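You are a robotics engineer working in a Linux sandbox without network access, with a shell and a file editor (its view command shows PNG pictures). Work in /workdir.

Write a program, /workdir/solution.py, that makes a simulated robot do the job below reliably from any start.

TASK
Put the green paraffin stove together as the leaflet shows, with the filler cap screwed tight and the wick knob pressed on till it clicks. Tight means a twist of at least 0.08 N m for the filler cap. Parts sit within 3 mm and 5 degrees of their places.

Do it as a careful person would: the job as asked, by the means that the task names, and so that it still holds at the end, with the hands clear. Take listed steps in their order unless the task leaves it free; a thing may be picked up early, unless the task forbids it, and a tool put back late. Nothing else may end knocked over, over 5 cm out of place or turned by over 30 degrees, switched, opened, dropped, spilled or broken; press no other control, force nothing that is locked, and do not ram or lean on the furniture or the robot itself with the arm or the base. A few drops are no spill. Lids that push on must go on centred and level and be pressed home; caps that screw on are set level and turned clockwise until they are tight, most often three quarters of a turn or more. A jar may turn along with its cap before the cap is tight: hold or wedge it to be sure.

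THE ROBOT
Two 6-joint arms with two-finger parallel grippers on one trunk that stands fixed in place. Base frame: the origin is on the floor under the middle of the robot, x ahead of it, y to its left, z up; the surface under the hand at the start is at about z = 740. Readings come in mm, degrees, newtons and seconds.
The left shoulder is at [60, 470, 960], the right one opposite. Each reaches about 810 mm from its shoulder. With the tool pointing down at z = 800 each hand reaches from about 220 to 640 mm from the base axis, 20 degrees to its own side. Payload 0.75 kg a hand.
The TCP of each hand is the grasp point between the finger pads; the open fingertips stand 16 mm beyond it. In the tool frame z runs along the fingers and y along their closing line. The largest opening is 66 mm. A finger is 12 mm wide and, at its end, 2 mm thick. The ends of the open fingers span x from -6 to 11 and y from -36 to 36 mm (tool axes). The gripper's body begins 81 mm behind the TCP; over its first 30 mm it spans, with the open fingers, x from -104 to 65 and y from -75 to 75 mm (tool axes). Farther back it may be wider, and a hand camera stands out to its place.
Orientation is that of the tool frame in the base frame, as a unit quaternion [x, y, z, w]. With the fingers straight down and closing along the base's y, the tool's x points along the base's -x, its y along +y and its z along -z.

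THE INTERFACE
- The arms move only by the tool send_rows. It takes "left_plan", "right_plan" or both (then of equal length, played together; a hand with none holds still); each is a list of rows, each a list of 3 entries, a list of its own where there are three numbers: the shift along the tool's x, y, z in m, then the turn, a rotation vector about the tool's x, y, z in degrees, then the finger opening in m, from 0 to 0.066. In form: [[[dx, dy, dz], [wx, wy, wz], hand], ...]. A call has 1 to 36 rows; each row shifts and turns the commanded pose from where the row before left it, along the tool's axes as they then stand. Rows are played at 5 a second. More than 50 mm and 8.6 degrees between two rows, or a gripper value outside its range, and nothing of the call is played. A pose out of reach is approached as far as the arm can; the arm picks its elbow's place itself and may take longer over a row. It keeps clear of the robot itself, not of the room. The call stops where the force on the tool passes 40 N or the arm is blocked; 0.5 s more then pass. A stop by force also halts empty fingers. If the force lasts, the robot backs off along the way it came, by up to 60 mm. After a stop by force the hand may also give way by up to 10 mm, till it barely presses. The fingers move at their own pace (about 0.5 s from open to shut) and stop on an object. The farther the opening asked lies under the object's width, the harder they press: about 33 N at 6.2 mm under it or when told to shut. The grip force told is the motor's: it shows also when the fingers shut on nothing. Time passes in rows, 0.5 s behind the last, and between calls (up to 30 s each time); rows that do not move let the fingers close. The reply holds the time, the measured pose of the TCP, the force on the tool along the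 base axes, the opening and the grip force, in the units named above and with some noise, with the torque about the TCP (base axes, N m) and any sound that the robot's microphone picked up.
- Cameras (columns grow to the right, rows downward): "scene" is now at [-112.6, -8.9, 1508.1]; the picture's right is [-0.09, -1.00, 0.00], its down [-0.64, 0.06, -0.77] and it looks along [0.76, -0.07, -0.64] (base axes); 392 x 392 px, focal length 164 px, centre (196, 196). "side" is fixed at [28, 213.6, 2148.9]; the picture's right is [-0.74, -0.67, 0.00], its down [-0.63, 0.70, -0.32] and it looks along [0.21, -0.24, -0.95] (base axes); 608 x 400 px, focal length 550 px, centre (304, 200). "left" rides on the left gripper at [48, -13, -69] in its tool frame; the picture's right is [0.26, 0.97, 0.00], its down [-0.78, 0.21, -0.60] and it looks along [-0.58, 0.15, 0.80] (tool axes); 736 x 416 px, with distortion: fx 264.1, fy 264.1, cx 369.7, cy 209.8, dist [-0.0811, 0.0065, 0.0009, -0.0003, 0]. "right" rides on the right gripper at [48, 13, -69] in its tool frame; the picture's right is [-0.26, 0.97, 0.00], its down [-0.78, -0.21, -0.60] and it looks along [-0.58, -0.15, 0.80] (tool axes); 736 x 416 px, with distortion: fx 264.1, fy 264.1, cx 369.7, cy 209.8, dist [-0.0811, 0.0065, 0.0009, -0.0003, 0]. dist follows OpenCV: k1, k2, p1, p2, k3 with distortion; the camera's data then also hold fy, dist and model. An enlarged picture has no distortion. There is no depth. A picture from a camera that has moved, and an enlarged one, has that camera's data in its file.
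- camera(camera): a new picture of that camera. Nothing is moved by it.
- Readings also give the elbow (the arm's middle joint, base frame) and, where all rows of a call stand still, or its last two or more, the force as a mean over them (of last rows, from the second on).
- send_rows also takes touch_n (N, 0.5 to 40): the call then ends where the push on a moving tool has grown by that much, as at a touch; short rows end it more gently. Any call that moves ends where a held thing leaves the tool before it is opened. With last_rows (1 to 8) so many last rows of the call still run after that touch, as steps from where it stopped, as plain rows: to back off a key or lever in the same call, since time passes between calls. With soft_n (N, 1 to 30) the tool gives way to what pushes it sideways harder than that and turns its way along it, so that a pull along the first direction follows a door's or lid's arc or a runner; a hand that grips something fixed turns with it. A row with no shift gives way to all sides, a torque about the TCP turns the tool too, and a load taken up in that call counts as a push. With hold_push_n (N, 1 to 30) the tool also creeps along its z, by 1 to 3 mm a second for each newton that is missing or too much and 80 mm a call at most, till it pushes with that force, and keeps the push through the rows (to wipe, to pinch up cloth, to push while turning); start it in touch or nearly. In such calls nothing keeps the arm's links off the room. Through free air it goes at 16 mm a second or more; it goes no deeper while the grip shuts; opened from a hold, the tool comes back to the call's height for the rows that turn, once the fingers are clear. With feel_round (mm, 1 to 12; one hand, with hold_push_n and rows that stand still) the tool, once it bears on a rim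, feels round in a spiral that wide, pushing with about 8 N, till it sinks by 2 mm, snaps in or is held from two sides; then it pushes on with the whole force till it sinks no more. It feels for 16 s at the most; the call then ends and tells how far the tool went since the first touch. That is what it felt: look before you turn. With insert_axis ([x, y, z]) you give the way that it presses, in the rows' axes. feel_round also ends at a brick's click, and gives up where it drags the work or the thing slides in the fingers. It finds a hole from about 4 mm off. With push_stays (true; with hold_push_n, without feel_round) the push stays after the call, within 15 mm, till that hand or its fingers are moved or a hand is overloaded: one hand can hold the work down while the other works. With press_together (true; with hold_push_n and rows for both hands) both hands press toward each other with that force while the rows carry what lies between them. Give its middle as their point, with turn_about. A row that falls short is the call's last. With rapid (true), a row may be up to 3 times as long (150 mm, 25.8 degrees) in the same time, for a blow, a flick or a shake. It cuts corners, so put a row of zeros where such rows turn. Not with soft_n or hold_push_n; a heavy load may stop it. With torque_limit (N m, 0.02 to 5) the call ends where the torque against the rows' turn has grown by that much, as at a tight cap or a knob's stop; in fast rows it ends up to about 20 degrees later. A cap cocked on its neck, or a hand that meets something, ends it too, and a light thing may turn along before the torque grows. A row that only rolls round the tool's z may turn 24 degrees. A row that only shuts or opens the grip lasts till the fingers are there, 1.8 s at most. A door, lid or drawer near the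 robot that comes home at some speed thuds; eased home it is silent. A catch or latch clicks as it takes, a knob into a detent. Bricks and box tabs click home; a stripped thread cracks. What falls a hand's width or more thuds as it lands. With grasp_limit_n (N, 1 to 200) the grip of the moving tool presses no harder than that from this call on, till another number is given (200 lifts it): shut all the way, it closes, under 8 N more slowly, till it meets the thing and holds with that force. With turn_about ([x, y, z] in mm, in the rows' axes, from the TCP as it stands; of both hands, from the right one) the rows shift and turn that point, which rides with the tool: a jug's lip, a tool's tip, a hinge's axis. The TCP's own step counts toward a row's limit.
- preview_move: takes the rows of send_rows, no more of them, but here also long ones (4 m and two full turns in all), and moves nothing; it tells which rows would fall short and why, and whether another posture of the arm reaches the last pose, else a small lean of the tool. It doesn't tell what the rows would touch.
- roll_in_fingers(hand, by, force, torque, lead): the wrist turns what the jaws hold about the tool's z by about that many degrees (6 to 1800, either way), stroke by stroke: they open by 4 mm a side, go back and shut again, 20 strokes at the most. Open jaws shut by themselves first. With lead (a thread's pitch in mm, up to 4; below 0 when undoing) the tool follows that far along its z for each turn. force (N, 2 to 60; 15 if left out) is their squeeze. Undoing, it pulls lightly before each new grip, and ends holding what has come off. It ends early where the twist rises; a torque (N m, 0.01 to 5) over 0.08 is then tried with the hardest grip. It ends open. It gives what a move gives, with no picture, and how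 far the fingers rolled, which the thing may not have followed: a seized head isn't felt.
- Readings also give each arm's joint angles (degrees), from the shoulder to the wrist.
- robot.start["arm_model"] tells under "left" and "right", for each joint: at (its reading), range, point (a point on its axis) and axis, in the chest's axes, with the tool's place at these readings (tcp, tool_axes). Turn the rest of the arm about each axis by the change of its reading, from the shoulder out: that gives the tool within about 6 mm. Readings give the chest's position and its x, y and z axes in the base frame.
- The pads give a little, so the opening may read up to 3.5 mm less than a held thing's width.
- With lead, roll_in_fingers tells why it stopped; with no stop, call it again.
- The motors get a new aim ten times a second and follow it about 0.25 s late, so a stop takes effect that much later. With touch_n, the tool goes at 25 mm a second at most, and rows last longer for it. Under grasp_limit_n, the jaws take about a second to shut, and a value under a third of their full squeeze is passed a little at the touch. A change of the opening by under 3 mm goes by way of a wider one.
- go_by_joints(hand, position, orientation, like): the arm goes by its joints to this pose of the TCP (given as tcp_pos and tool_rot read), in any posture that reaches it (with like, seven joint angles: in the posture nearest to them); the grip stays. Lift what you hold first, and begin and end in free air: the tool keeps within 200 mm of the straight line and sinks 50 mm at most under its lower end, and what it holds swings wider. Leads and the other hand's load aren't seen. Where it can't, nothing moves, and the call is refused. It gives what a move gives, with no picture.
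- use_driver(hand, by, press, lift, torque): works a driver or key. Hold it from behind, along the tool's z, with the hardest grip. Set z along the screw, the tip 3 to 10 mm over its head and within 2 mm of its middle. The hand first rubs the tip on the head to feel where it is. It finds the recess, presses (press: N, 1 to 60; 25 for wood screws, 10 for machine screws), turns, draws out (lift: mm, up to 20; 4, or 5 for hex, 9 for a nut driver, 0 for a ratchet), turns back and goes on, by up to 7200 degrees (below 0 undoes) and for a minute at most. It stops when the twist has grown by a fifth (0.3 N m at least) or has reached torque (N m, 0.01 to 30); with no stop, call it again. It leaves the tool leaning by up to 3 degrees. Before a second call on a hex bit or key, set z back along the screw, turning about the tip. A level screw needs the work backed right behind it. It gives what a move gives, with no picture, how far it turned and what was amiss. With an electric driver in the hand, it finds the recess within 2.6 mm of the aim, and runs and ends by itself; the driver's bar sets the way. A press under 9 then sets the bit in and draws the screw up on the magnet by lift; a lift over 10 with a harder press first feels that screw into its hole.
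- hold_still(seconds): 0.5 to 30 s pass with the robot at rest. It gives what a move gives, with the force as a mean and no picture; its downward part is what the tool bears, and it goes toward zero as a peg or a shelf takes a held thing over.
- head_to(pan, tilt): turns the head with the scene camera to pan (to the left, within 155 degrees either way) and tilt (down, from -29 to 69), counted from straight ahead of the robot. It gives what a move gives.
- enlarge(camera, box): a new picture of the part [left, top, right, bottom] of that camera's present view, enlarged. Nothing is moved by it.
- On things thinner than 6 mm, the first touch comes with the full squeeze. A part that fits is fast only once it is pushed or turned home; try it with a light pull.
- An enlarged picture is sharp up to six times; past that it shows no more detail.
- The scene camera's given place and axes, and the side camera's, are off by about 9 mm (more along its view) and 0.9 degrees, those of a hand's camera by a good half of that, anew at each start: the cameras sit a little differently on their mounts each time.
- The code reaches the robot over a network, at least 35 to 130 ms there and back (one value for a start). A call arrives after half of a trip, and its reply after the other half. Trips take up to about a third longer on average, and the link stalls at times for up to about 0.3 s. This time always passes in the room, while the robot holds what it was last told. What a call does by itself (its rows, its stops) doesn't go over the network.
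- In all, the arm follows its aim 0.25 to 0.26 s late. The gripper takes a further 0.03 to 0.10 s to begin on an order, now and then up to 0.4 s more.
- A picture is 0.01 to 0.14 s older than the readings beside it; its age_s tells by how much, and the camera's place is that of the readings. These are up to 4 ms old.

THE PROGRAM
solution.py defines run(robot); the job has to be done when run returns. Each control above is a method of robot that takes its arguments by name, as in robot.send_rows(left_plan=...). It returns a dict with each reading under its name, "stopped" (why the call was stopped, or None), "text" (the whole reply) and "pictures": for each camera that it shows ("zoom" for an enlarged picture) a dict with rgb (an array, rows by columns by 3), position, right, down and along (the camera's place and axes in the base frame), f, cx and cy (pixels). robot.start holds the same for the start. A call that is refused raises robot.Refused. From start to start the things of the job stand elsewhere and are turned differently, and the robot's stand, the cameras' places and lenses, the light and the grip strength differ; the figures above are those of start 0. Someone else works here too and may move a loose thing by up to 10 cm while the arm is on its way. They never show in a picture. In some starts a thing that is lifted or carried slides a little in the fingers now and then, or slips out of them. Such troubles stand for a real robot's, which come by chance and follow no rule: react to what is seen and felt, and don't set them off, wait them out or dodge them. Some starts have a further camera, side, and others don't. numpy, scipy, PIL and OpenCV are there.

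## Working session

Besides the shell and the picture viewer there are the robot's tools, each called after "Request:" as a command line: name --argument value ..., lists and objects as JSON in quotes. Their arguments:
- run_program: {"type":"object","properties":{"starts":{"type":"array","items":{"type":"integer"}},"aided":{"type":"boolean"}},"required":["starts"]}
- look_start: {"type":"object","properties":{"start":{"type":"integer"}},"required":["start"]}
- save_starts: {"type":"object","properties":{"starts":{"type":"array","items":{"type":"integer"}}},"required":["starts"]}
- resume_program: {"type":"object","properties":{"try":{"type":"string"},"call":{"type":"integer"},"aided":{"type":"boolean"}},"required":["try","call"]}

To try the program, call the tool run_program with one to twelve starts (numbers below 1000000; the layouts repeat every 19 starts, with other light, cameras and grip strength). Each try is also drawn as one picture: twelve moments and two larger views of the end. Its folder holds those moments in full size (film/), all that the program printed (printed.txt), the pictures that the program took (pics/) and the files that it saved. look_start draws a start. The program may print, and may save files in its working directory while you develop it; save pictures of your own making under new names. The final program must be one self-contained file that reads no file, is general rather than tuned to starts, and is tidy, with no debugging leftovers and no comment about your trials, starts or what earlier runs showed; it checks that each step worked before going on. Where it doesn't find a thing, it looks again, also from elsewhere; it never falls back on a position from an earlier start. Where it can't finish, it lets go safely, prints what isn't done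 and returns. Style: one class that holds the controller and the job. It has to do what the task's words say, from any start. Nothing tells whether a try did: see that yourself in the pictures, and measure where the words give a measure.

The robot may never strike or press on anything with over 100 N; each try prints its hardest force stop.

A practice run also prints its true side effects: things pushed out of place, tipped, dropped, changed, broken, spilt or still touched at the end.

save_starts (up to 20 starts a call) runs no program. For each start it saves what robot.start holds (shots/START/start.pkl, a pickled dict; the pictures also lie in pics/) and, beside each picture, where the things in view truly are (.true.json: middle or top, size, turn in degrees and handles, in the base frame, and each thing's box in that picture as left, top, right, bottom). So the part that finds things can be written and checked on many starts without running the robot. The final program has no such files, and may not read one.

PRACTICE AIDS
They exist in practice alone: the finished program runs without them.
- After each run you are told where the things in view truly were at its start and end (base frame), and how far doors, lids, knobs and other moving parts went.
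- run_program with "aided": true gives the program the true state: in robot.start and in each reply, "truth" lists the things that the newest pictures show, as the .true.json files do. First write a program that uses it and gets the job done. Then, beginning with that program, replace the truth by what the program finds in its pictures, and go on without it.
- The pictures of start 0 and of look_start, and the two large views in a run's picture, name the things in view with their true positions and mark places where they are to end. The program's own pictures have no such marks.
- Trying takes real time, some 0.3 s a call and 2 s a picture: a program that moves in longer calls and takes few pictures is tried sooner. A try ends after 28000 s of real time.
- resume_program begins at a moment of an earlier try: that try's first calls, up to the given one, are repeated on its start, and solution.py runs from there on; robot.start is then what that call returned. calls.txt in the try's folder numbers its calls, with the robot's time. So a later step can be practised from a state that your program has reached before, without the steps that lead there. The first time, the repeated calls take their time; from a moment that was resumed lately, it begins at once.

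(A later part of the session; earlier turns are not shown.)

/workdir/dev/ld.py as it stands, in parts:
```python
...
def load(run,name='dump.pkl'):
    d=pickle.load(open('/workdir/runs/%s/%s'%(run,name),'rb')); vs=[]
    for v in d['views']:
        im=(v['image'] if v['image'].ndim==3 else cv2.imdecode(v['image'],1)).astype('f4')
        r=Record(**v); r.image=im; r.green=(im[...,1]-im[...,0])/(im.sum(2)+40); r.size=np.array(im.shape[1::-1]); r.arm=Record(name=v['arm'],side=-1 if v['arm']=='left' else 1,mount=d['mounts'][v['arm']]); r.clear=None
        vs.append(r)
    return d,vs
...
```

```bash
cd /workdir && grep -v "step miss" runs/022_start42/log.txt | sed -n '/MARK part8/,/MARK part9/p' | cut -c1-150; echo; grep -v "step miss" runs/022_start44/log.txt | sed -n '/MARK part7/,/MARK part8/p' | cut -c1-150
```

```text
[662 944] MARK part8 real 2088
[662 944] PICK post right [ 0.  0. 88.] 20 36.0 at [ 384.09 -195.14  752.23] tilt 0 cost 6
[665 954] fit POST pic 665 sup 0.86/102 d [ 0.   0.6 -0.3  0.   0.   0. ] tilt 0.0
[674 964] fit POST pic 674 sup 0.81/101 d [ 0.2 -0.  -0.5 -0.1 -0.   0. ] tilt 0.1
[682 972] held POST pic 682 sup 0.79/121 d [ 0.1  0.1  0.6  0.9 -1.6 -0. ] tilt 1.6
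[682 972] picked width 10.5 26.2 grip [31.03 -0.17 98.14]
[682 972] MARK held8 real 2144
[684 980] held POST pic 684 sup 0.94/120 d [-0.3 -0.1  0.3  0.1 -0.1 -0. ] tilt 0.2
[685 980] fit TANK pic 685 sup 0.83/154 d [ 0.1 -0.3 -0.2 -0.   0.1 -0.1] tilt 0.1
[699 992] ENTER True [-0.2  -0.85 25.72] tilt 0.5
[700 993] SINK from [-0.2  -0.85 25.72] to [-0.16 -0.54 25.62] F [1.5, 0.3, 1.0]
[701 993] held POST pic 701 sup 0.96/120 d [-0.1 -0.   0.2  0.3 -0.5 -0. ] tilt 0.2
[702 995]   bear 3.5 foot [-38.24 -66.5   73.98] F [1.6, 3.1, 3.5]
[703 995] held POST pic 703 sup 0.94/100 d [ 0.1  0.1 -0.2  1.5 -1.7  0. ] tilt 1.4
[704 996]   bear 3.5 foot [-38.02 -65.3   68.48] F [4.3, 5.5, 6.3]
[705 996] held POST pic 705 sup 0.92/96 d [ 0.2  0.1 -0.1  1.  -1.5 -0. ] tilt 2.6
[706 998]   bear 3.5 foot [-37.2  -63.75  68.02] F [11.8, 17.9, 15.1]
[707 998] held POST pic 707 sup 0.91/97 d [ 0.2  0.1  0.1  0.5 -0.9 -0. ] tilt 3.4
[707 998] HOME True clicked False [-0.24  0.2   8.26]
[717 1008] fit POST pic 717 sup 0.57/119 d [ 2.5  1.3 -1.6 -0.4  0.1  0. ] tilt 3.0
[718 1008] fit TANK pic 718 sup 0.74/165 d [ 0.3 -0.   0.  -0.   0.1  0. ] tilt 0.1
[718 1008] INSPECT post [1.63 1.76 6.72] tilt 3.0
[718 1008] TROUBLE the post doesn't sit right
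[725 1016] PICK post left [ 0.  0. 88.] 0 216.0 at [387.91  59.76 818.97] tilt 3 cost 5
[728 1029] fit POST pic 728 sup 0.34/110 d [ 1.4  1.3 -0.1  0.4  0.4 -0. ] tilt 2.9
[728 1029] fit POST pic 728 sup 0.37/110 d [-0.4  2.1 -0.1  0.4  0.4 -0. ] tilt 2.9
[728 1029] fit POST pic 728 sup 0.35/118 d [ 1.5  2.  -0.5  0.   0.4  0. ] tilt 2.7
[728 1029] fit POST pic 728 sup 0.24/116 d [ 1.2  1.8 -0.1 -0.3 -0.4  0. ] tilt 3.3
[728 1029] fit POST pic 728 sup 0.13/116 d [ 0.8  0.4 -0.  -0.4 -0.4  0. ] tilt 3.3
[728 1029] fit POST pic 728 sup 0.30/115 d [ 1.9  1.3 -0.1  0.4  0.6  0. ] tilt 2.8
[728 1029] fit POST pic 728 sup 0.30/115 d [ 0.   2.1 -0.1  0.5  0.6  0. ] tilt 2.8
[728 1029] fit POST pic 728 sup 0.15/124 d [-0.4  0.8 -0.1 -0.   0.2  0. ] tilt 2.9
[728 1029] fit POST pic 728 sup 0.14/130 d [ 0.6 -0.3 -0.1  0.1  0.1  0. ] tilt 3.0
[728 1029] fit POST pic 728 sup 0.34/118 d [ 0.5  0.2 -0.4  0.   0.3  0. ] tilt 2.8
[728 1029] fit POST pic 728 sup 0.23/118 d [ 0.6 -0.1 -0.  -0.3 -0.4  0. ] tilt 3.3
[728 1029] fit POST pic 728 sup 0.06/115 d [ 0.1 -2.2  0.1 -0.1 -0.1  0. ] tilt 3.1
[728 1029] fit POST pic 728 sup 0.18/126 d [ 0.3 -2.9  0.  -0.3 -0.3 -0. ] tilt 3.2
[728 1029] fit POST pic 728 sup 0.18/137 d [ 0.6 -1.5  0.1 -0.2 -0.3 -0. ] tilt 3.2
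[728 1029] fit POST pic 728 sup 0.22/130 d [-0.1  0.6  0.1  0.4  0.  -0. ] tilt 3.2
[728 1029] fit POST pic 728 sup 0.18/131 d [-1.4  0.5  0.1  0.6  0.7 -0. ] tilt 2.8
[728 1029] fit POST pic 728 sup 0.11/119 d [-1.2 -0.7  0.1  0.3  0.2 -0. ] tilt 3.0
[728 1029] fit POST pic 728 sup 0.06/130 d [-1.1 -0.9  0.1 -0.  -0.   0. ] tilt 3.1
[728 1029] fit POST pic 728 sup 0.20/129 d [-0.4  1.7 -0.1 -0.1 -0.1 -0. ] tilt 3.1
[728 1029] fit POST pic 728 sup 0.34/119 d [-1.7 -0.4 -0.3  0.   0.3  0. ] tilt 2.8
[728 1029] fit POST pic 728 sup 0.23/122 d [ 0.3 -0.6 -0.  -0.2 -0.1  0. ] tilt 3.1
[728 1029] fit POST pic 728 sup 0.11/129 d [ 0.9  0.  -0.   0.1  0.1 -0. ] tilt 3.0
[728 1029] fit POST pic 728 sup 0.12/130 d [ 0.8  0.4 -0.1 -0.4 -0.2 -0. ] tilt 3.0
[728 1029] fit POST pic 728 sup 0.08/128 d [ 0.2  0.2  0.   0.1  0.  -0. ] tilt 3.1
[728 1029] fit POST pic 728 sup 0.09/123 d [-0.9 -0.7  0.1  0.  -0.  -0. ] tilt 3.1
[728 1029] fit POST pic 728 sup 0.22/137 d [ 0.6  0.2  0.1  0.4 -0.1  0. ] tilt 3.3
[728 1029] fit POST pic 728 sup 0.17/132 d [ 0.6  2.1 -0.   0.6  0.6 -0. ] tilt 2.9
[728 1029] fit POST pic 728 sup 0.11/119 d [ 0.1  1.7 -0.1  0.3  0.3 -0. ] tilt 2.9
[728 1029] fit POST pic 728 sup 0.05/131 d [-1.1 -1.1  0.1  0.   0.   0. ] tilt 3.1
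[728 1029] fit POST pic 728 sup 0.37/110 d [ 0.1  0.  -0.   0.1  0.1  0. ] tilt 2.9
[728 1029] fit POST pic 728 sup 0.50/118 d [ 0.4  0.2 -0.3 -0.1  0.4 -0. ] tilt 2.3
[728 1029] fit POST pic 728 sup 0.49/118 d [ 0.4  0.2 -0.3 -0.1  0.4 -0. ] tilt 2.4
[738 1043] fit POST pic 738 sup 0.42/102 d [ 1.3  1.  -1.  -0.   0.1 -0. ] tilt 2.2
[738 1043] fit POST pic 738 sup 0.40/102 d [-0.7  1.6 -0.5  0.   0.1 -0. ] tilt 2.3
[738 1043] fit POST pic 738 sup 0.42/104 d [ 0.2  0.3 -0.3 -0.   0.   0. ] tilt 2.3
[738 1043] fit POST pic 738 sup 0.45/102 d [ 1.8 -0.7 -0.7 -0.   0.1  0. ] tilt 2.3
[738 1043] fit POST pic 738 sup 0.33/103 d [ 0.9 -1.9 -0.   0.   0.   0. ] tilt 2.3
[738 1043] fit POST pic 738 sup 0.43/105 d [-0.3 -0.8  0.1  0.1  0.2  0. ] tilt 2.3
[738 1043] fit POST pic 738 sup 0.36/103 d [-1.9  0.2 -0.   0.1  0.1  0. ] tilt 2.3
[738 1043] fit POST pic 738 sup 0.15/105 d [-0.3  0.1  0.1  0.1  0.1 -0. ] tilt 2.3
[738 1043] fit POST pic 738 sup 0.14/103 d [-0.8 -0.4  0.4 -0.  -0.1  0. ] tilt 2.4
[738 1043] fit POST pic 738 sup 0.41/107 d [-0.4 -1.1  0.3 -0.  -0.1  0. ] tilt 2.4
[738 1043] fit POST pic 738 sup 0.34/107 d [ 0.4 -2.2  0.6  0.2  0.2 -0. ] tilt 2.3
[738 1043] fit POST pic 738 sup 0.15/111 d [ 1.8  0.1 -0.6  0.1  0.1  0. ] tilt 2.3
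[738 1043] fit POST pic 738 sup 0.13/110 d [ 1.6 -0.  -0.4  0.   0.1 -0. ] tilt 2.3
[738 1043] fit POST pic 738 sup 0.43/106 d [ 1.7 -1.4 -0.1  0.1  0.1 -0. ] tilt 2.3
[738 1043] fit POST pic 738 sup 0.41/106 d [ 0.3  0.5 -0.1  0.1  0.2 -0. ] tilt 2.3
[738 1043] fit POST pic 738 sup 0.25/109 d [ 1.1  0.3 -0.5 -0.1 -0.1  0. ] tilt 2.4
[738 1043] fit POST pic 738 sup 0.24/109 d [-0.9  0.2  0.2 -0.1 -0.1  0. ] tilt 2.4
[738 1043] fit POST pic 738 sup 0.09/102 d [ 0.8 -0.7 -0.   0.   0.   0. ] tilt 2.3
[738 1043] fit POST pic 738 sup 0.17/103 d [-0.2  0.5 -0.1  0.   0.  -0. ] tilt 2.3
[738 1043] fit POST pic 738 sup 0.28/105 d [-1.  -0.4  0.6  0.1  0.1 -0. ] tilt 2.4
[738 1043] fit POST pic 738 sup 0.18/103 d [ 0.5 -0.   0.  -0.  -0.  -0. ] tilt 2.4
[738 1043] fit POST pic 738 sup 0.16/109 d [ 1.1 -0.7 -0.1  0.   0.   0. ] tilt 2.3
[738 1043] fit POST pic 738 sup 0.13/108 d [-1.3  1.5  0.  -0.  -0.   0. ] tilt 2.4
[738 1043] fit POST pic 738 sup 0.09/121 d [-0.6 -0.3  0.4 -0.  -0.  -0. ] tilt 2.3
[738 1043] fit POST pic 738 sup 0.04/111 d [-1.1  0.4  0.3 -0.1 -0.1 -0. ] tilt 2.4
[738 1043] fit POST pic 738 sup 0.32/107 d [ 1.5  0.3 -0.   0.1  0.  -0. ] tilt 2.4
[738 1043] fit POST pic 738 sup 0.38/107 d [-0.4  2.6 -0.1  0.2  0.2 -0. ] tilt 2.4
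[738 1043] fit POST pic 738 sup 0.14/117 d [ 0.4 -0.6  0.1  0.  -0.   0. ] tilt 2.4
[738 1043] fit POST pic 738 sup 0.11/109 d [-0.9  0.7 -0.   0.  -0.   0. ] tilt 2.4
[738 1043] fit POST pic 738 sup 0.42/104 d [ 0.  -0.  -0.2 -0.  -0.   0. ] tilt 2.3
[738 1043] fit POST pic 738 sup 0.45/106 d [ 0.2  0.1 -0.1  0.1  0.1  0. ] tilt 2.2
[738 1043] fit POST pic 738 sup 0.44/106 d [-0.1 -0.1 -0.1  0.   0.1  0. ] tilt 2.2
[749 1056] held POST pic 749 sup 0.95/116 d [-3.2 -2.2 -3.8 -2.2  1.4  0.1] tilt 1.1
[749 1056] picked width 10.8 26.1 grip [ -5.03   1.25 106.56]
[749 1056] MARK held8x real 2330
[751 1065] held POST pic 751 sup 0.86/115 d [-0.3 -0.3 -0.8  0.3  0.   0. ] tilt 0.4
[752 1065] fit TANK pic 752 sup 0.70/179 d [-0.1  0.1 -0.  -0.  -0.  -0. ] tilt 0.0
[765 1078] ENTER True [ 0.03 -0.01 25.63] tilt 0.4
[770 1082] SINK from [ 0.03 -0.01 25.63] to [0.45 0.2  7.03] F [3.4, -3.2, 5.4]
[771 1082] held POST pic 771 sup 0.82/95 d [-0.2 -0.2 -0.6  0.4 -0.   0. ] tilt 0.8
[772 1084]   bear 3.5 foot [-35.65 -61.86  61.21] F [1.3, -1.7, 3.2]
[773 1084] held POST pic 773 sup 0.82/90 d [-0.1 -0.1 -0.3  0.2  0.1  0. ] tilt 0.7
[773 1084] HOME True clicked False [0.31 0.17 0.97]
[782 1094] fit POST pic 782 sup 0.83/116 d [ 0.1  1.6 -1.2 -0.8  0.1  0. ] tilt 0.1
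[783 1094] fit TANK pic 783 sup 0.71/193 d [-0.1  0.2 -0.2  0.  -0.  -0.1] tilt 0.0
[783 1094] INSPECT post [-0.04 -0.08 -0.23] tilt 0.1
[783 1094] MOUNTED 8 True
[783 1094] MARK part9 real 2415

[518 745] MARK part7 real 1710
[518 745] PICK post right [ 0.  0. 88.] 30 240.0 at [ 388.83 -296.96  752.6 ] tilt 0 cost 11
[520 753] fit POST pic 520 sup 0.90/102 d [ 0.   0.1 -0.4 -0.   0.   0. ] tilt 0.0
[529 763] fit POST pic 529 sup 0.86/102 d [-0.4 -0.1 -0.1 -0.   0.   0. ] tilt 0.0
[537 771] held POST pic 537 sup 0.87/112 d [ 0.1  0.1  0.4  0.8 -1.  -0. ] tilt 1.1
[537 771] picked width 10.9 28.3 grip [48.72  0.76 89.41]
[537 771] MARK held7 real 1764
[540 784] held POST pic 540 sup 0.89/109 d [ 0.   0.1 -0.   0.1  0.3 -0. ] tilt 0.1
[541 784] fit TANK pic 541 sup 0.69/83 d [ 0.1 -0.7 -0.  -0.   0.  -0.4] tilt 0.1
[557 798] ENTER True [ 0.51  1.35 24.87] tilt 0.3
[558 799] SINK from [ 0.51  1.35 24.87] to [ 0.56  0.97 23.89] F [3.3, 5.1, 4.8]
[559 799] held POST pic 559 sup 0.86/100 d [0.1 0.1 0.1 0.3 0.2 0. ] tilt 0.6
[560 800]   bear 3.5 foot [-38.34  56.9   75.34] F [-1.3, -2.4, 1.7]
[561 800] held POST pic 561 sup 0.88/91 d [-0.2 -0.2 -0.3 -2.3  0.7  0. ] tilt 1.3
[562 801]   bear 3.5 foot [-38.56  58.59  72.74] F [3.9, 6.3, 8.1]
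[563 801] held POST pic 563 sup 0.90/86 d [-0.2 -0.3  0.  -1.6  1.1  0. ] tilt 2.8
[563 801] HOME True clicked False [-0.77 -0.65 12.89]
[572 813] fit POST pic 572 sup 0.54/109 d [ 0.9 -0.8 -4.2 -1.   1.7  0. ] tilt 4.5
[572 813] fit POST pic 572 sup 0.25/107 d [ 0.7  0.7 -0.2 -0.3 -0.4 -0. ] tilt 2.9
[572 813] fit POST pic 572 sup 0.45/111 d [-0.1 -1.4 -1.5  0.5  0.4  0. ] tilt 2.6
[572 813] fit POST pic 572 sup 0.38/111 d [-1.4 -0.5 -1.8 -0.   0.8  0. ] tilt 3.2
[572 813] fit POST pic 572 sup 0.56/109 d [-1.2 -1.2 -4.5 -1.3  2.1  0. ] tilt 5.0
[572 813] fit POST pic 572 sup 0.22/106 d [-0.9 -0.1 -0.3 -0.7  0.3  0. ] tilt 3.5
[572 813] fit POST pic 572 sup 0.25/107 d [ 0.1 -0.7  0.4 -0.3 -0.4 -0. ] tilt 3.0
[572 813] fit POST pic 572 sup 0.15/110 d [-1.1 -1.4  1.5 -0.5 -0.9 -0. ] tilt 3.0
[572 813] fit POST pic 572 sup 0.19/112 d [ 0.1  0.6 -0.3  0.1 -0.2  0. ] tilt 2.6
[572 813] fit POST pic 572 sup 0.44/111 d [-0.3  0.2 -1.2  0.8  0.2  0. ] tilt 2.2
[572 813] fit POST pic 572 sup 0.24/106 d [ 1.1  1.  -1.1  2.   2.6  0. ] tilt 3.8
[572 813] fit POST pic 572 sup 0.21/105 d [ 0.1  0.1 -0.1  1.2  1.6  0. ] tilt 3.1
[572 813] fit POST pic 572 sup 0.54/109 d [-3.  -1.  -4.  -1.4  2.2  0. ] tilt 5.2
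[572 813] fit POST pic 572 sup 0.49/109 d [-1.9 -3.1 -3.6 -1.4  2.2  0. ] tilt 5.1
[572 813] fit POST pic 572 sup 0.20/104 d [ 0.2 -0.7 -0.4 -0.8 -0.1  0. ] tilt 3.5
[572 813] fit POST pic 572 sup 0.15/102 d [ 1.8  1.1 -1.3 -0.5 -0.1 -0. ] tilt 3.2
[572 813] fit POST pic 572 sup 0.18/108 d [ 0.2 -0.3 -0.1 -1.5 -1.3  0. ] tilt 3.9
[572 813] fit POST pic 572 sup 0.17/111 d [-0.1 -0.6  0.1 -1.4 -1.4  0. ] tilt 3.9
[572 813] fit POST pic 572 sup 0.21/100 d [-1.2 -2.2  2.2 -0.  -0.5  0. ] tilt 2.6
[572 813] fit POST pic 572 sup 0.43/113 d [ 0.6  0.6  1.1  1.7 -0.6 -0. ] tilt 1.1
[572 813] fit POST pic 572 sup 0.24/108 d [ 1.5  2.4 -2.1  1.6  2.7  0. ] tilt 4.0
[572 813] fit POST pic 572 sup 0.17/106 d [ 0.7  0.1 -0.4  0.8  0.5  0. ] tilt 2.4
[572 813] fit POST pic 572 sup 0.13/103 d [ 0.5  0.8 -0.7  0.   0.3 -0. ] tilt 2.9
[572 813] fit POST pic 572 sup 0.15/103 d [-0.7 -0.4  0.1  0.2 -0.  -0. ] tilt 2.6
[572 813] fit POST pic 572 sup 0.46/111 d [-3.6 -3.6 -3.1 -1.4  2.2  0. ] tilt 5.1
[572 813] fit POST pic 572 sup 0.16/102 d [ 0.  -0.7 -0.9 -1.3  0.5  0. ] tilt 4.2
[572 813] fit POST pic 572 sup 0.13/102 d [-0.6 -0.   0.3 -1.  -0.9 -0. ] tilt 3.5
[572 813] fit POST pic 572 sup 0.09/103 d [ 1.6  0.6 -0.9 -0.2  0.1 -0. ] tilt 3.0
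[572 813] fit POST pic 572 sup 0.12/113 d [-0.3 -1.8  1.2 -0.3 -0.5  0. ] tilt 2.9
[572 813] fit POST pic 572 sup 0.66/109 d [-0.6 -0.7 -1.6  0.1 -0.2  0. ] tilt 4.8
[572 813] fit POST pic 572 sup 0.64/111 d [-0.7 -0.7 -1.6 -0.2 -0.   0. ] tilt 5.3
[572 813] fit POST pic 572 sup 0.63/111 d [-0.8 -0.7 -1.7 -0.2  0.   0. ] tilt 5.3
[573 813] fit TANK pic 573 sup 0.71/75 d [-0.2 -0.2  0.   0.   0.   0.1] tilt 0.0
[573 813] INSPECT post [2.48 2.98 7.11] tilt 4.8
[573 813] TROUBLE the post doesn't sit right
[580 824] PICK post left [ 0.  0. 88.] 5 48.0 at [397.69  84.57 819.54] tilt 5 cost 6
[583 840] fit POST pic 583 sup 0.31/114 d [-1.1 -1.   0.  -0.2 -0.4 -0. ] tilt 4.8
[583 840] fit POST pic 583 sup 0.32/113 d [ 0.5 -1.5 -0.  -0.2 -0.4 -0. ] tilt 4.7
[583 840] fit POST pic 583 sup 0.34/113 d [-1.1 -0.5 -0.1 -0.2 -0.5 -0. ] tilt 4.7
[583 840] fit POST pic 583 sup 0.32/113 d [-2.2  0.7  0.1 -0.3 -0.4 -0. ] tilt 4.8
[583 840] fit POST pic 583 sup 0.19/122 d [-0.7  1.8 -0.  -0.  -0.   0. ] tilt 4.8
[583 840] fit POST pic 583 sup 0.27/114 d [-1.3 -1.4 -0.  -0.3 -0.6 -0. ] tilt 4.6
[583 840] fit POST pic 583 sup 0.32/112 d [-0.1 -2.7 -0.  -0.3 -0.5 -0. ] tilt 4.7
[583 840] fit POST pic 583 sup 0.19/119 d [-0.9 -2.1 -0.3 -0.  -0.5  0. ] tilt 4.5
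[583 840] fit POST pic 583 sup 0.32/121 d [-0.2 -2.3 -0.6 -0.   0.1  0. ] tilt 4.9
[583 840] fit POST pic 583 sup 0.21/112 d [ 0.3 -0.4 -0.2  0.3  0.4  0. ] tilt 4.8
[583 840] fit POST pic 583 sup 0.14/118 d [-1.9 -0.9 -0.1 -0.1 -0.2  0. ] tilt 4.7
[583 840] fit POST pic 583 sup 0.11/123 d [-0.5  0.1 -0.   0.1 -0.1 -0. ] tilt 4.7
[583 840] fit POST pic 583 sup 0.07/118 d [ 0.1  0.4  0.  -0.   0.   0. ] tilt 4.8
[583 840] fit POST pic 583 sup 0.24/132 d [-0.1  1.3 -0.   0.1  0.1  0. ] tilt 4.8
[583 840] fit POST pic 583 sup 0.30/116 d [-1.3 -2.9  0.  -0.4 -0.9 -0. ] tilt 4.7
[583 840] fit POST pic 583 sup 0.21/137 d [ 1.6  1.2  0.1 -0.3 -1.4  0. ] tilt 4.3
[583 840] fit POST pic 583 sup 0.11/120 d [ 0.7  0.   0.  -0.1 -0.3  0. ] tilt 4.7
[583 840] fit POST pic 583 sup 0.09/129 d [ 1.3  1.5 -0.  -0.2 -1.1 -0. ] tilt 4.4
[583 840] fit POST pic 583 sup 0.20/118 d [-0.2 -1.  -0.1 -0.  -0.4 -0. ] tilt 4.6
[583 840] fit POST pic 583 sup 0.33/122 d [-0.5  0.5 -0.5 -0.   0.1  0. ] tilt 4.9
[583 840] fit POST pic 583 sup 0.15/119 d [-0.8  1.3  0.1 -0.1  0.  -0. ] tilt 4.9
[583 840] fit POST pic 583 sup 0.09/128 d [-0.4  2.   0.   0.1 -0.1  0. ] tilt 4.6
[583 840] fit POST pic 583 sup 0.13/128 d [-0.5  1.4  0.   0.1  0.1 -0. ] tilt 4.8
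[583 840] fit POST pic 583 sup 0.04/120 d [-0.1  1.7  0.1 -0.   0.  -0. ] tilt 4.8
[583 840] fit POST pic 583 sup 0.25/136 d [-1.8  1.2  0.  -0.2  0.1  0. ] tilt 5.1
[583 840] fit POST pic 583 sup 0.29/136 d [ 0.5 -0.6 -0.2  0.2 -0.2  0. ] tilt 4.5
[583 840] fit POST pic 583 sup 0.25/137 d [ 0.6  0.2 -0.  -0.3 -1.6  0. ] tilt 4.2
[583 840] fit POST pic 583 sup 0.13/130 d [-0.1  0.7 -0.1 -0.1 -0.9  0. ] tilt 4.4
[583 840] fit POST pic 583 sup 0.08/124 d [ 1.7  1.1  0.  -0.2 -0.8 -0. ] tilt 4.5
[583 840] fit POST pic 583 sup 0.33/113 d [ 0.   0.1  0.  -0.1 -0.1 -0. ] tilt 4.7
[583 840] fit POST pic 583 sup 0.36/122 d [-0.2  0.2 -0.3 -0.2 -0.1  0. ] tilt 5.0
[583 840] fit POST pic 583 sup 0.31/122 d [ 0.1  0.1 -0.4 -0.   0.   0. ] tilt 4.9
[583 840] TROUBLE the post is no longer where it was seen
[594 860] LOCATE post True 2 [395.22  81.59 812.47] [0. 0. 1.] 
[594 860] PICK post left [ 0.  0. 88.] 0 300.0 at [395.22  81.59 812.47] tilt 0 cost 4
[596 872] fit POST pic 596 sup 0.92/123 d [-0.1  0.1  0.1  0.2  0.  -0. ] tilt 0.2
[605 881] fit POST pic 605 sup 0.92/110 d [-0.2 -0.  -0.1 -0.   0.  -0. ] tilt 0.2
[613 890] held POST pic 613 sup 0.93/118 d [ 0.3 -0.3  0.6  0.1 -0.2 -0. ] tilt 0.2
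[613 890] picked width 10.7 27.8 grip [  1.62   0.36 100.88]
[613 890] MARK held7x real 2017
[615 892] held POST pic 615 sup 0.92/118 d [-0.  0.  0. -0.  0. -0.] tilt 0.2
[616 892] fit TANK pic 616 sup 0.85/111 d [ 0.1 -0.1  0.1  0.1  0.   0.2] tilt 0.1
[623 898] ENTER True [-0.61  0.39 25.92] tilt 0.4
[630 905] SINK from [-0.61  0.39 25.92] to [ 1.71 -1.4  -0.56] F [9.7, -11.9, 13.1]
[631 905] held POST pic 631 sup 0.88/99 d [-0.   0.1  0.1  1.4  0.9 -0. ] tilt 1.2
[631 905] HOME True clicked False [-0.05  0.57 -0.48]
[641 917] fit POST pic 641 sup 0.90/122 d [-1.   1.  -0.  -0.8 -0.4 -0. ] tilt 0.5
[642 917] fit TANK pic 642 sup 0.86/134 d [ 0.2 -0.1  0.   0.1  0.1 -0. ] tilt 0.1
[642 917] INSPECT post [-0.49  0.19 -0.21] tilt 0.5
[642 917] MOUNTED 7 True
[642 917] MARK part8 real 2086
```

```bash
cd /workdir && for r in runs/01[89]_* runs/02*; do grep -v "step miss" $r/log.txt | sed -n '/PICK wick/,/MOUNTED 1/p' | awk -v r=${r#runs/} '/ENTER True/{s=""} /SINK/{s=$0; sub(/.*to \[/,"",s); sub(/\].*/,"",s); n=split(s,a," "); s="sink " a[n]} /  bear/{t=$0; gsub(/[\[\],]/," ",t); n=split(t,a," "); s=s " | " a[8]-66.4 "/" a[n]} /SAID/{s=s" SAID"} /HOME/{t=$0; gsub(/[\[\],]/," ",t); n=split(t,a," "); print r,s,"=>",$4,$6,a[n]}'; done; grep -h "SAID.*\(snap\|click\)" runs/022*/log.txt | head -3 | cut -c1-200; echo; sed -n '/MARK held1 /,/TROUBLE/p' runs/022_start51/log.txt | tail -24 | cut -c1-150
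```

```text
018_start0 sink 0.31 => True True 0.31
018_start12 sink 11.74 | 2.06/1.6 SAID | 0.37/6.1 => True True 0.63
018_start7 sink 6.78 | 2.16/3.9 SAID | 0.36/3.6 => True True 0.72
018_start9 sink 1.48 SAID | 0.65/7.0 => True True 0.75
019_start21 sink 2.7 SAID | 0.17/11.1 => True True 0.53
019_start29 sink 0.22 => True True 0.22
019_start35 sink 0.71 SAID | -0.27/11.8 => True True -0.15
021_start5 sink 0.47 => True True 0.47
021_start6 sink -0.12 => True True -0.12
021_start9 sink 2.07 SAID | 1.16/15.9 => True True 1.29
022_start42 sink 11.47 | 5.66/5.6 SAID | 0.01/4.0 => True True 0.18
022_start43 sink 9.32 | 6.82/4.0 | 6.21/4.6 | 4.3/4.1 | 1.74/6.3 => True False 2.21
022_start44 sink 0.69 SAID | -0.25/11.8 => True True -0.25
022_start45 sink 1.59 SAID | 0.73/4.1 => True True 0.91
022_start48 sink 12.07 | 4.44/1.1 | 2.56/3.5 | 1.05/6.3 SAID | 0.3/6.7 => True True 0.7
022_start51 sink 0.47 => True True 0.47
022_start52 sink 8.01 | 4.85/3.2 | 2.21/4.8 | 1.04/6.2 SAID | 0/11.6 => True True -0.04
022_start56 sink 4.74 | 1.34/4.1 SAID | 0.33/4.7 => True True 0.61
[258] SAID send_rows ['heard: snap']
[229] SAID send_rows ['heard: snap']
[293] SAID send_rows ['heard: snap']

[249 447]   step miss [-0.47  0.36 -0.26] lag [-0.05  0.55  0.05  0.04  0.47 -0.02]
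[250 448]   step miss [0.03 1.57 2.85] lag [ 0.13  0.35 -0.19  0.18  0.62 -0.33]
[251 449]   step miss [-0.47  0.28  0.07] lag [ 0.24  0.05  0.42  0.11 -0.09 -0.35]
[253 451] SINK from [-0.47  0.28  3.07] to [-0.17 -0.09  0.96] F [-3.6, -4.6, 8.8]
[256 454]   step miss [-0.44 -0.87 -0.44] lag [ 0.01  2.7   0.47  0.06  0.31 -0.09]
[257 456]   step miss [-0.37 -0.02 -0.22] lag [ 0.01  2.79  0.35  0.18  0.51 -0.12]
[258 457]   step miss [-0.08  1.3   0.78] lag [ 0.07  2.77  0.25  0.35  0.41 -0.34]
[260 459] PICK wick knob left [ 0.  0. 10.] 10 264.0 at [347.11  -4.6  752.47] tilt 1 cost 4
[263 470] fit KNOB pic 263 sup 0.57/72 d [ 0.6  0.5  0.2 -0.1 -0.1 -0. ] tilt 0.6
[265 474]   step miss [ 0.08 -0.32  3.32] lag [ 0.21  0.18  0.12 -0.1   0.11  0.22]
[266 476]   step miss [ 0.66 -0.05  0.41] lag [ 0.19  0.16  0.09 -0.12  0.08  0.09]
[267 477]   step miss [-0.06  0.21 -0.36] lag [ 0.09  0.19  0.11 -0.02  0.08  0.03]
[268 478]   step miss [ 0.51 -0.19 -0.32] lag [ 0.02  0.28 -0.01 -0.04  0.07  0.04]
[269 479]   step miss [ 0.28  0.74 -0.78] lag [-0.09  0.28  0.13 -0.08 -0.08  0.06]
[270 479] fit KNOB pic 270 sup 0.57/72 d [-0.3 -0.1 -0.1 -0.1 -0.   0. ] tilt 0.6
[271 480]   step miss [-0.64  1.57 -0.29] lag [-0.18  0.2   0.31 -0.02  0.14  0.02]
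[272 481]   step miss [-1.01  0.56 -1.7 ] lag [-0.11  0.41  0.22 -0.05  0.36  0.04]
[273 482]   step miss [-0.34 -0.61 -1.48] lag [ 0.09  0.43  0.24 -0.07  0.21  0.07]
[274 483]   step miss [-0.25 -0.63 -1.87] lag [ 0.14  0.47  0.26  0.1  -0.43 -0.03]
[275 483]   step miss [-0.07  0.51 -2.48] lag [ 0.13  0.48  0.35  0.07 -0.5  -0.14]
[276 484]   step miss [-0.09  0.62 -2.68] lag [ 0.03  0.53  0.28  0.16  0.23 -0.17]
[277 485]   step miss [ 0.01  0.42 -2.78] lag [-0.04  0.59  0.2   0.16  0.49 -0.16]
[278 486]   step miss [-0.19  0.32 -3.68] lag [-0.07  0.68  0.21  0.16  0.55 -0.14]
[278 486] TROUBLE the fingers don't get to the wick knob
```

```bash
cd /workdir && for r in 43 44 52 48; do grep -v "step miss" runs/022_start$r/log.txt | grep -v "fit [A-Z]* pic.*sup 0.[0-5]" | grep -B4 -A5 -m1 "TROUBLE" | cut -c1-170; echo; done; python3 - <<'EOF'
import pickle,glob
print([k for k in pickle.load(open('/workdir/shots/0/start.pkl','rb'))])
EOF
grep -n "enlarge" runs/022_start44/calls.txt | head -2; grep -i "snap\|heard\|thud" runs/022_start44/calls.txt | head -3
```

```text
[74 182] LOCATE post False 9 [ 326.43 -192.19  752.23] [-0. -0.  1.] 
[74 182] LOCATE post False 9 [ 381.21 -192.08  752.23] [0. 0. 1.] 
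[74 182] MARK survey real 376
[74 182] PICK filler cap left [-2.7  0.   8.5] 20 300.0 at [572.28  77.39 752.19] tilt 0 cost 29
[76 206] TROUBLE the filler cap is no longer where it was seen
[87 221] LOCATE filler cap True 2 [546.09 -15.22 752.23] [0. 0. 1.] 
[87 221] PICK filler cap right [-2.7  0.   8.5] 30 20.0 at [546.09 -15.22 752.23] tilt 0 cost 19
[90 237] fit CAP pic 90 sup 0.79/75 d [-0.2  1.2 -0.2  0.  -0.   0. ] tilt 0.0
[98 245] fit CAP pic 98 sup 0.86/74 d [-0.4 -0.  -0.2  0.  -0.  -0. ] tilt 0.1
[110 256] held CAP pic 110 sup 0.84/61 d [ 0.1  0.1 -0.1  0.1 -0.2  0. ] tilt 0.2

[290 471] held WIDE pic 290 sup 0.93/167 d [ 0.  -0.1 -0.2  0.  -0.1 -0. ] tilt 0.2
[290 471] picked width 57.9 28.2 grip [18.97  0.23 74.9 ]
[290 471] MARK held3 real 1106
[291] SAID send_rows ['stopped in row 19 (left hand): the held thing left the tool; the commanded pose is now the measured one']
[292 477] TROUBLE the left arm was stopped: stopped in row 19 (left hand): the held thing left the tool; the commanded pose is now the measured one
[303 496] LOCATE wide sleeve True 2 [382.64 256.21 752.35] [-0. -0.  1.] 
[303 496] PICK wide sleeve left [ 0.  0. 63.] 15 324.0 at [382.64 256.21 752.35] tilt 0 cost 5
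[305 502] fit WIDE pic 305 sup 0.96/159 d [-0.4 -0.3  0.1  0.1  0.1 -0. ] tilt 0.1
[312 508] fit WIDE pic 312 sup 0.89/168 d [ 0.  -0.1  0.1  0.  -0.  -0. ] tilt 0.1
[317 513] held WIDE pic 317 sup 0.83/167 d [ 0.6 -0.2  0.4 -0.  -0.2  0. ] tilt 0.2

[271 468] held NARROW pic 271 sup 0.88/154 d [ 0.   0.2 -0.3  0.5 -0.1  0. ] tilt 0.7
[271 468] picked width 40.3 33.6 grip [32.46  0.82 74.96]
[271 468] MARK held2 real 1030
[272] SAID send_rows ['stopped in row 9 (left hand): the held thing left the tool; the commanded pose is now the measured one']
[273 471] TROUBLE the left arm was stopped: stopped in row 9 (left hand): the held thing left the tool; the commanded pose is now the measured one
[285 490] LOCATE narrow sleeve True 2 [568.01  66.84 751.72] [-0.  0.  1.] 0.29+0.13 0.29+0.13
[285 490] PICK narrow sleeve left [ 0.  0. 66.] 25 324.0 at [568.01  66.84 751.72] tilt 0 cost 6
[287 502] fit NARROW pic 287 sup 0.90/146 d [ 0.2  0.4  0.  -0.  -0.1  0. ] tilt 0.1
[294 509] fit NARROW pic 294 sup 0.83/160 d [-0.2  0.2 -0.3  0.  -0.   0. ] tilt 0.1
[303 517] held NARROW pic 303 sup 0.90/154 d [ 0.6 -0.3  0.9 -0.2  0.   0. ] tilt 0.2

[695 920] held SUPPORT pic 695 sup 0.55/171 d [-0.8  0.   1.5  0.1 -0.6  0.5] tilt 1.3
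[695 920] picked width 5.6 32.9 grip [-25.66  -0.01  43.77]
[695 920] MARK held9 real 2138
[696] SAID send_rows ['stopped in row 11 (left hand): the held thing left the tool; the commanded pose is now the measured one']
[697 927] TROUBLE the left arm was stopped: stopped in row 11 (left hand): the held thing left the tool; the commanded pose is now the measured one
[708 944] LOCATE pot support True 2 [593.28 300.84 751.57] [0. 0. 1.] 
[708 944] PICK pot support left [-40.   0.  12.] 25 360 at [593.28 300.84 751.57] tilt 0 cost 10
[717 960] fit SUPPORT pic 717 sup 0.61/209 d [ 1.6 -0.1  0.1  0.2  0.1 -0. ] tilt 0.1
[728 970] held SUPPORT pic 728 sup 0.59/167 d [-0.1 -0.8 -0.1  0.1  0.5 -0.3] tilt 0.8
[728 970] picked width 5.6 32.9 grip [-28.09  -0.43  43.33]

['stopped', 'text', 'time_s', 'left_tcp_pos', 'left_tool_rot', 'left_force', 'left_ft_torque', 'left_gripper_width', 'left_grasp_force', 'left_joint angles', 'left_elbow', 'right_tcp_pos', 'right_tool_rot', 'right_force', 'right_ft_torque', 'right_gripper_width', 'right_grasp_force', 'right_joint angles', 'right_elbow', 'chest position', 'chest axes', 'head pan, tilt', 'pictures', 'arm_model']
6:6 8.1 s enlarge
9:9 21.1 s enlarge
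```

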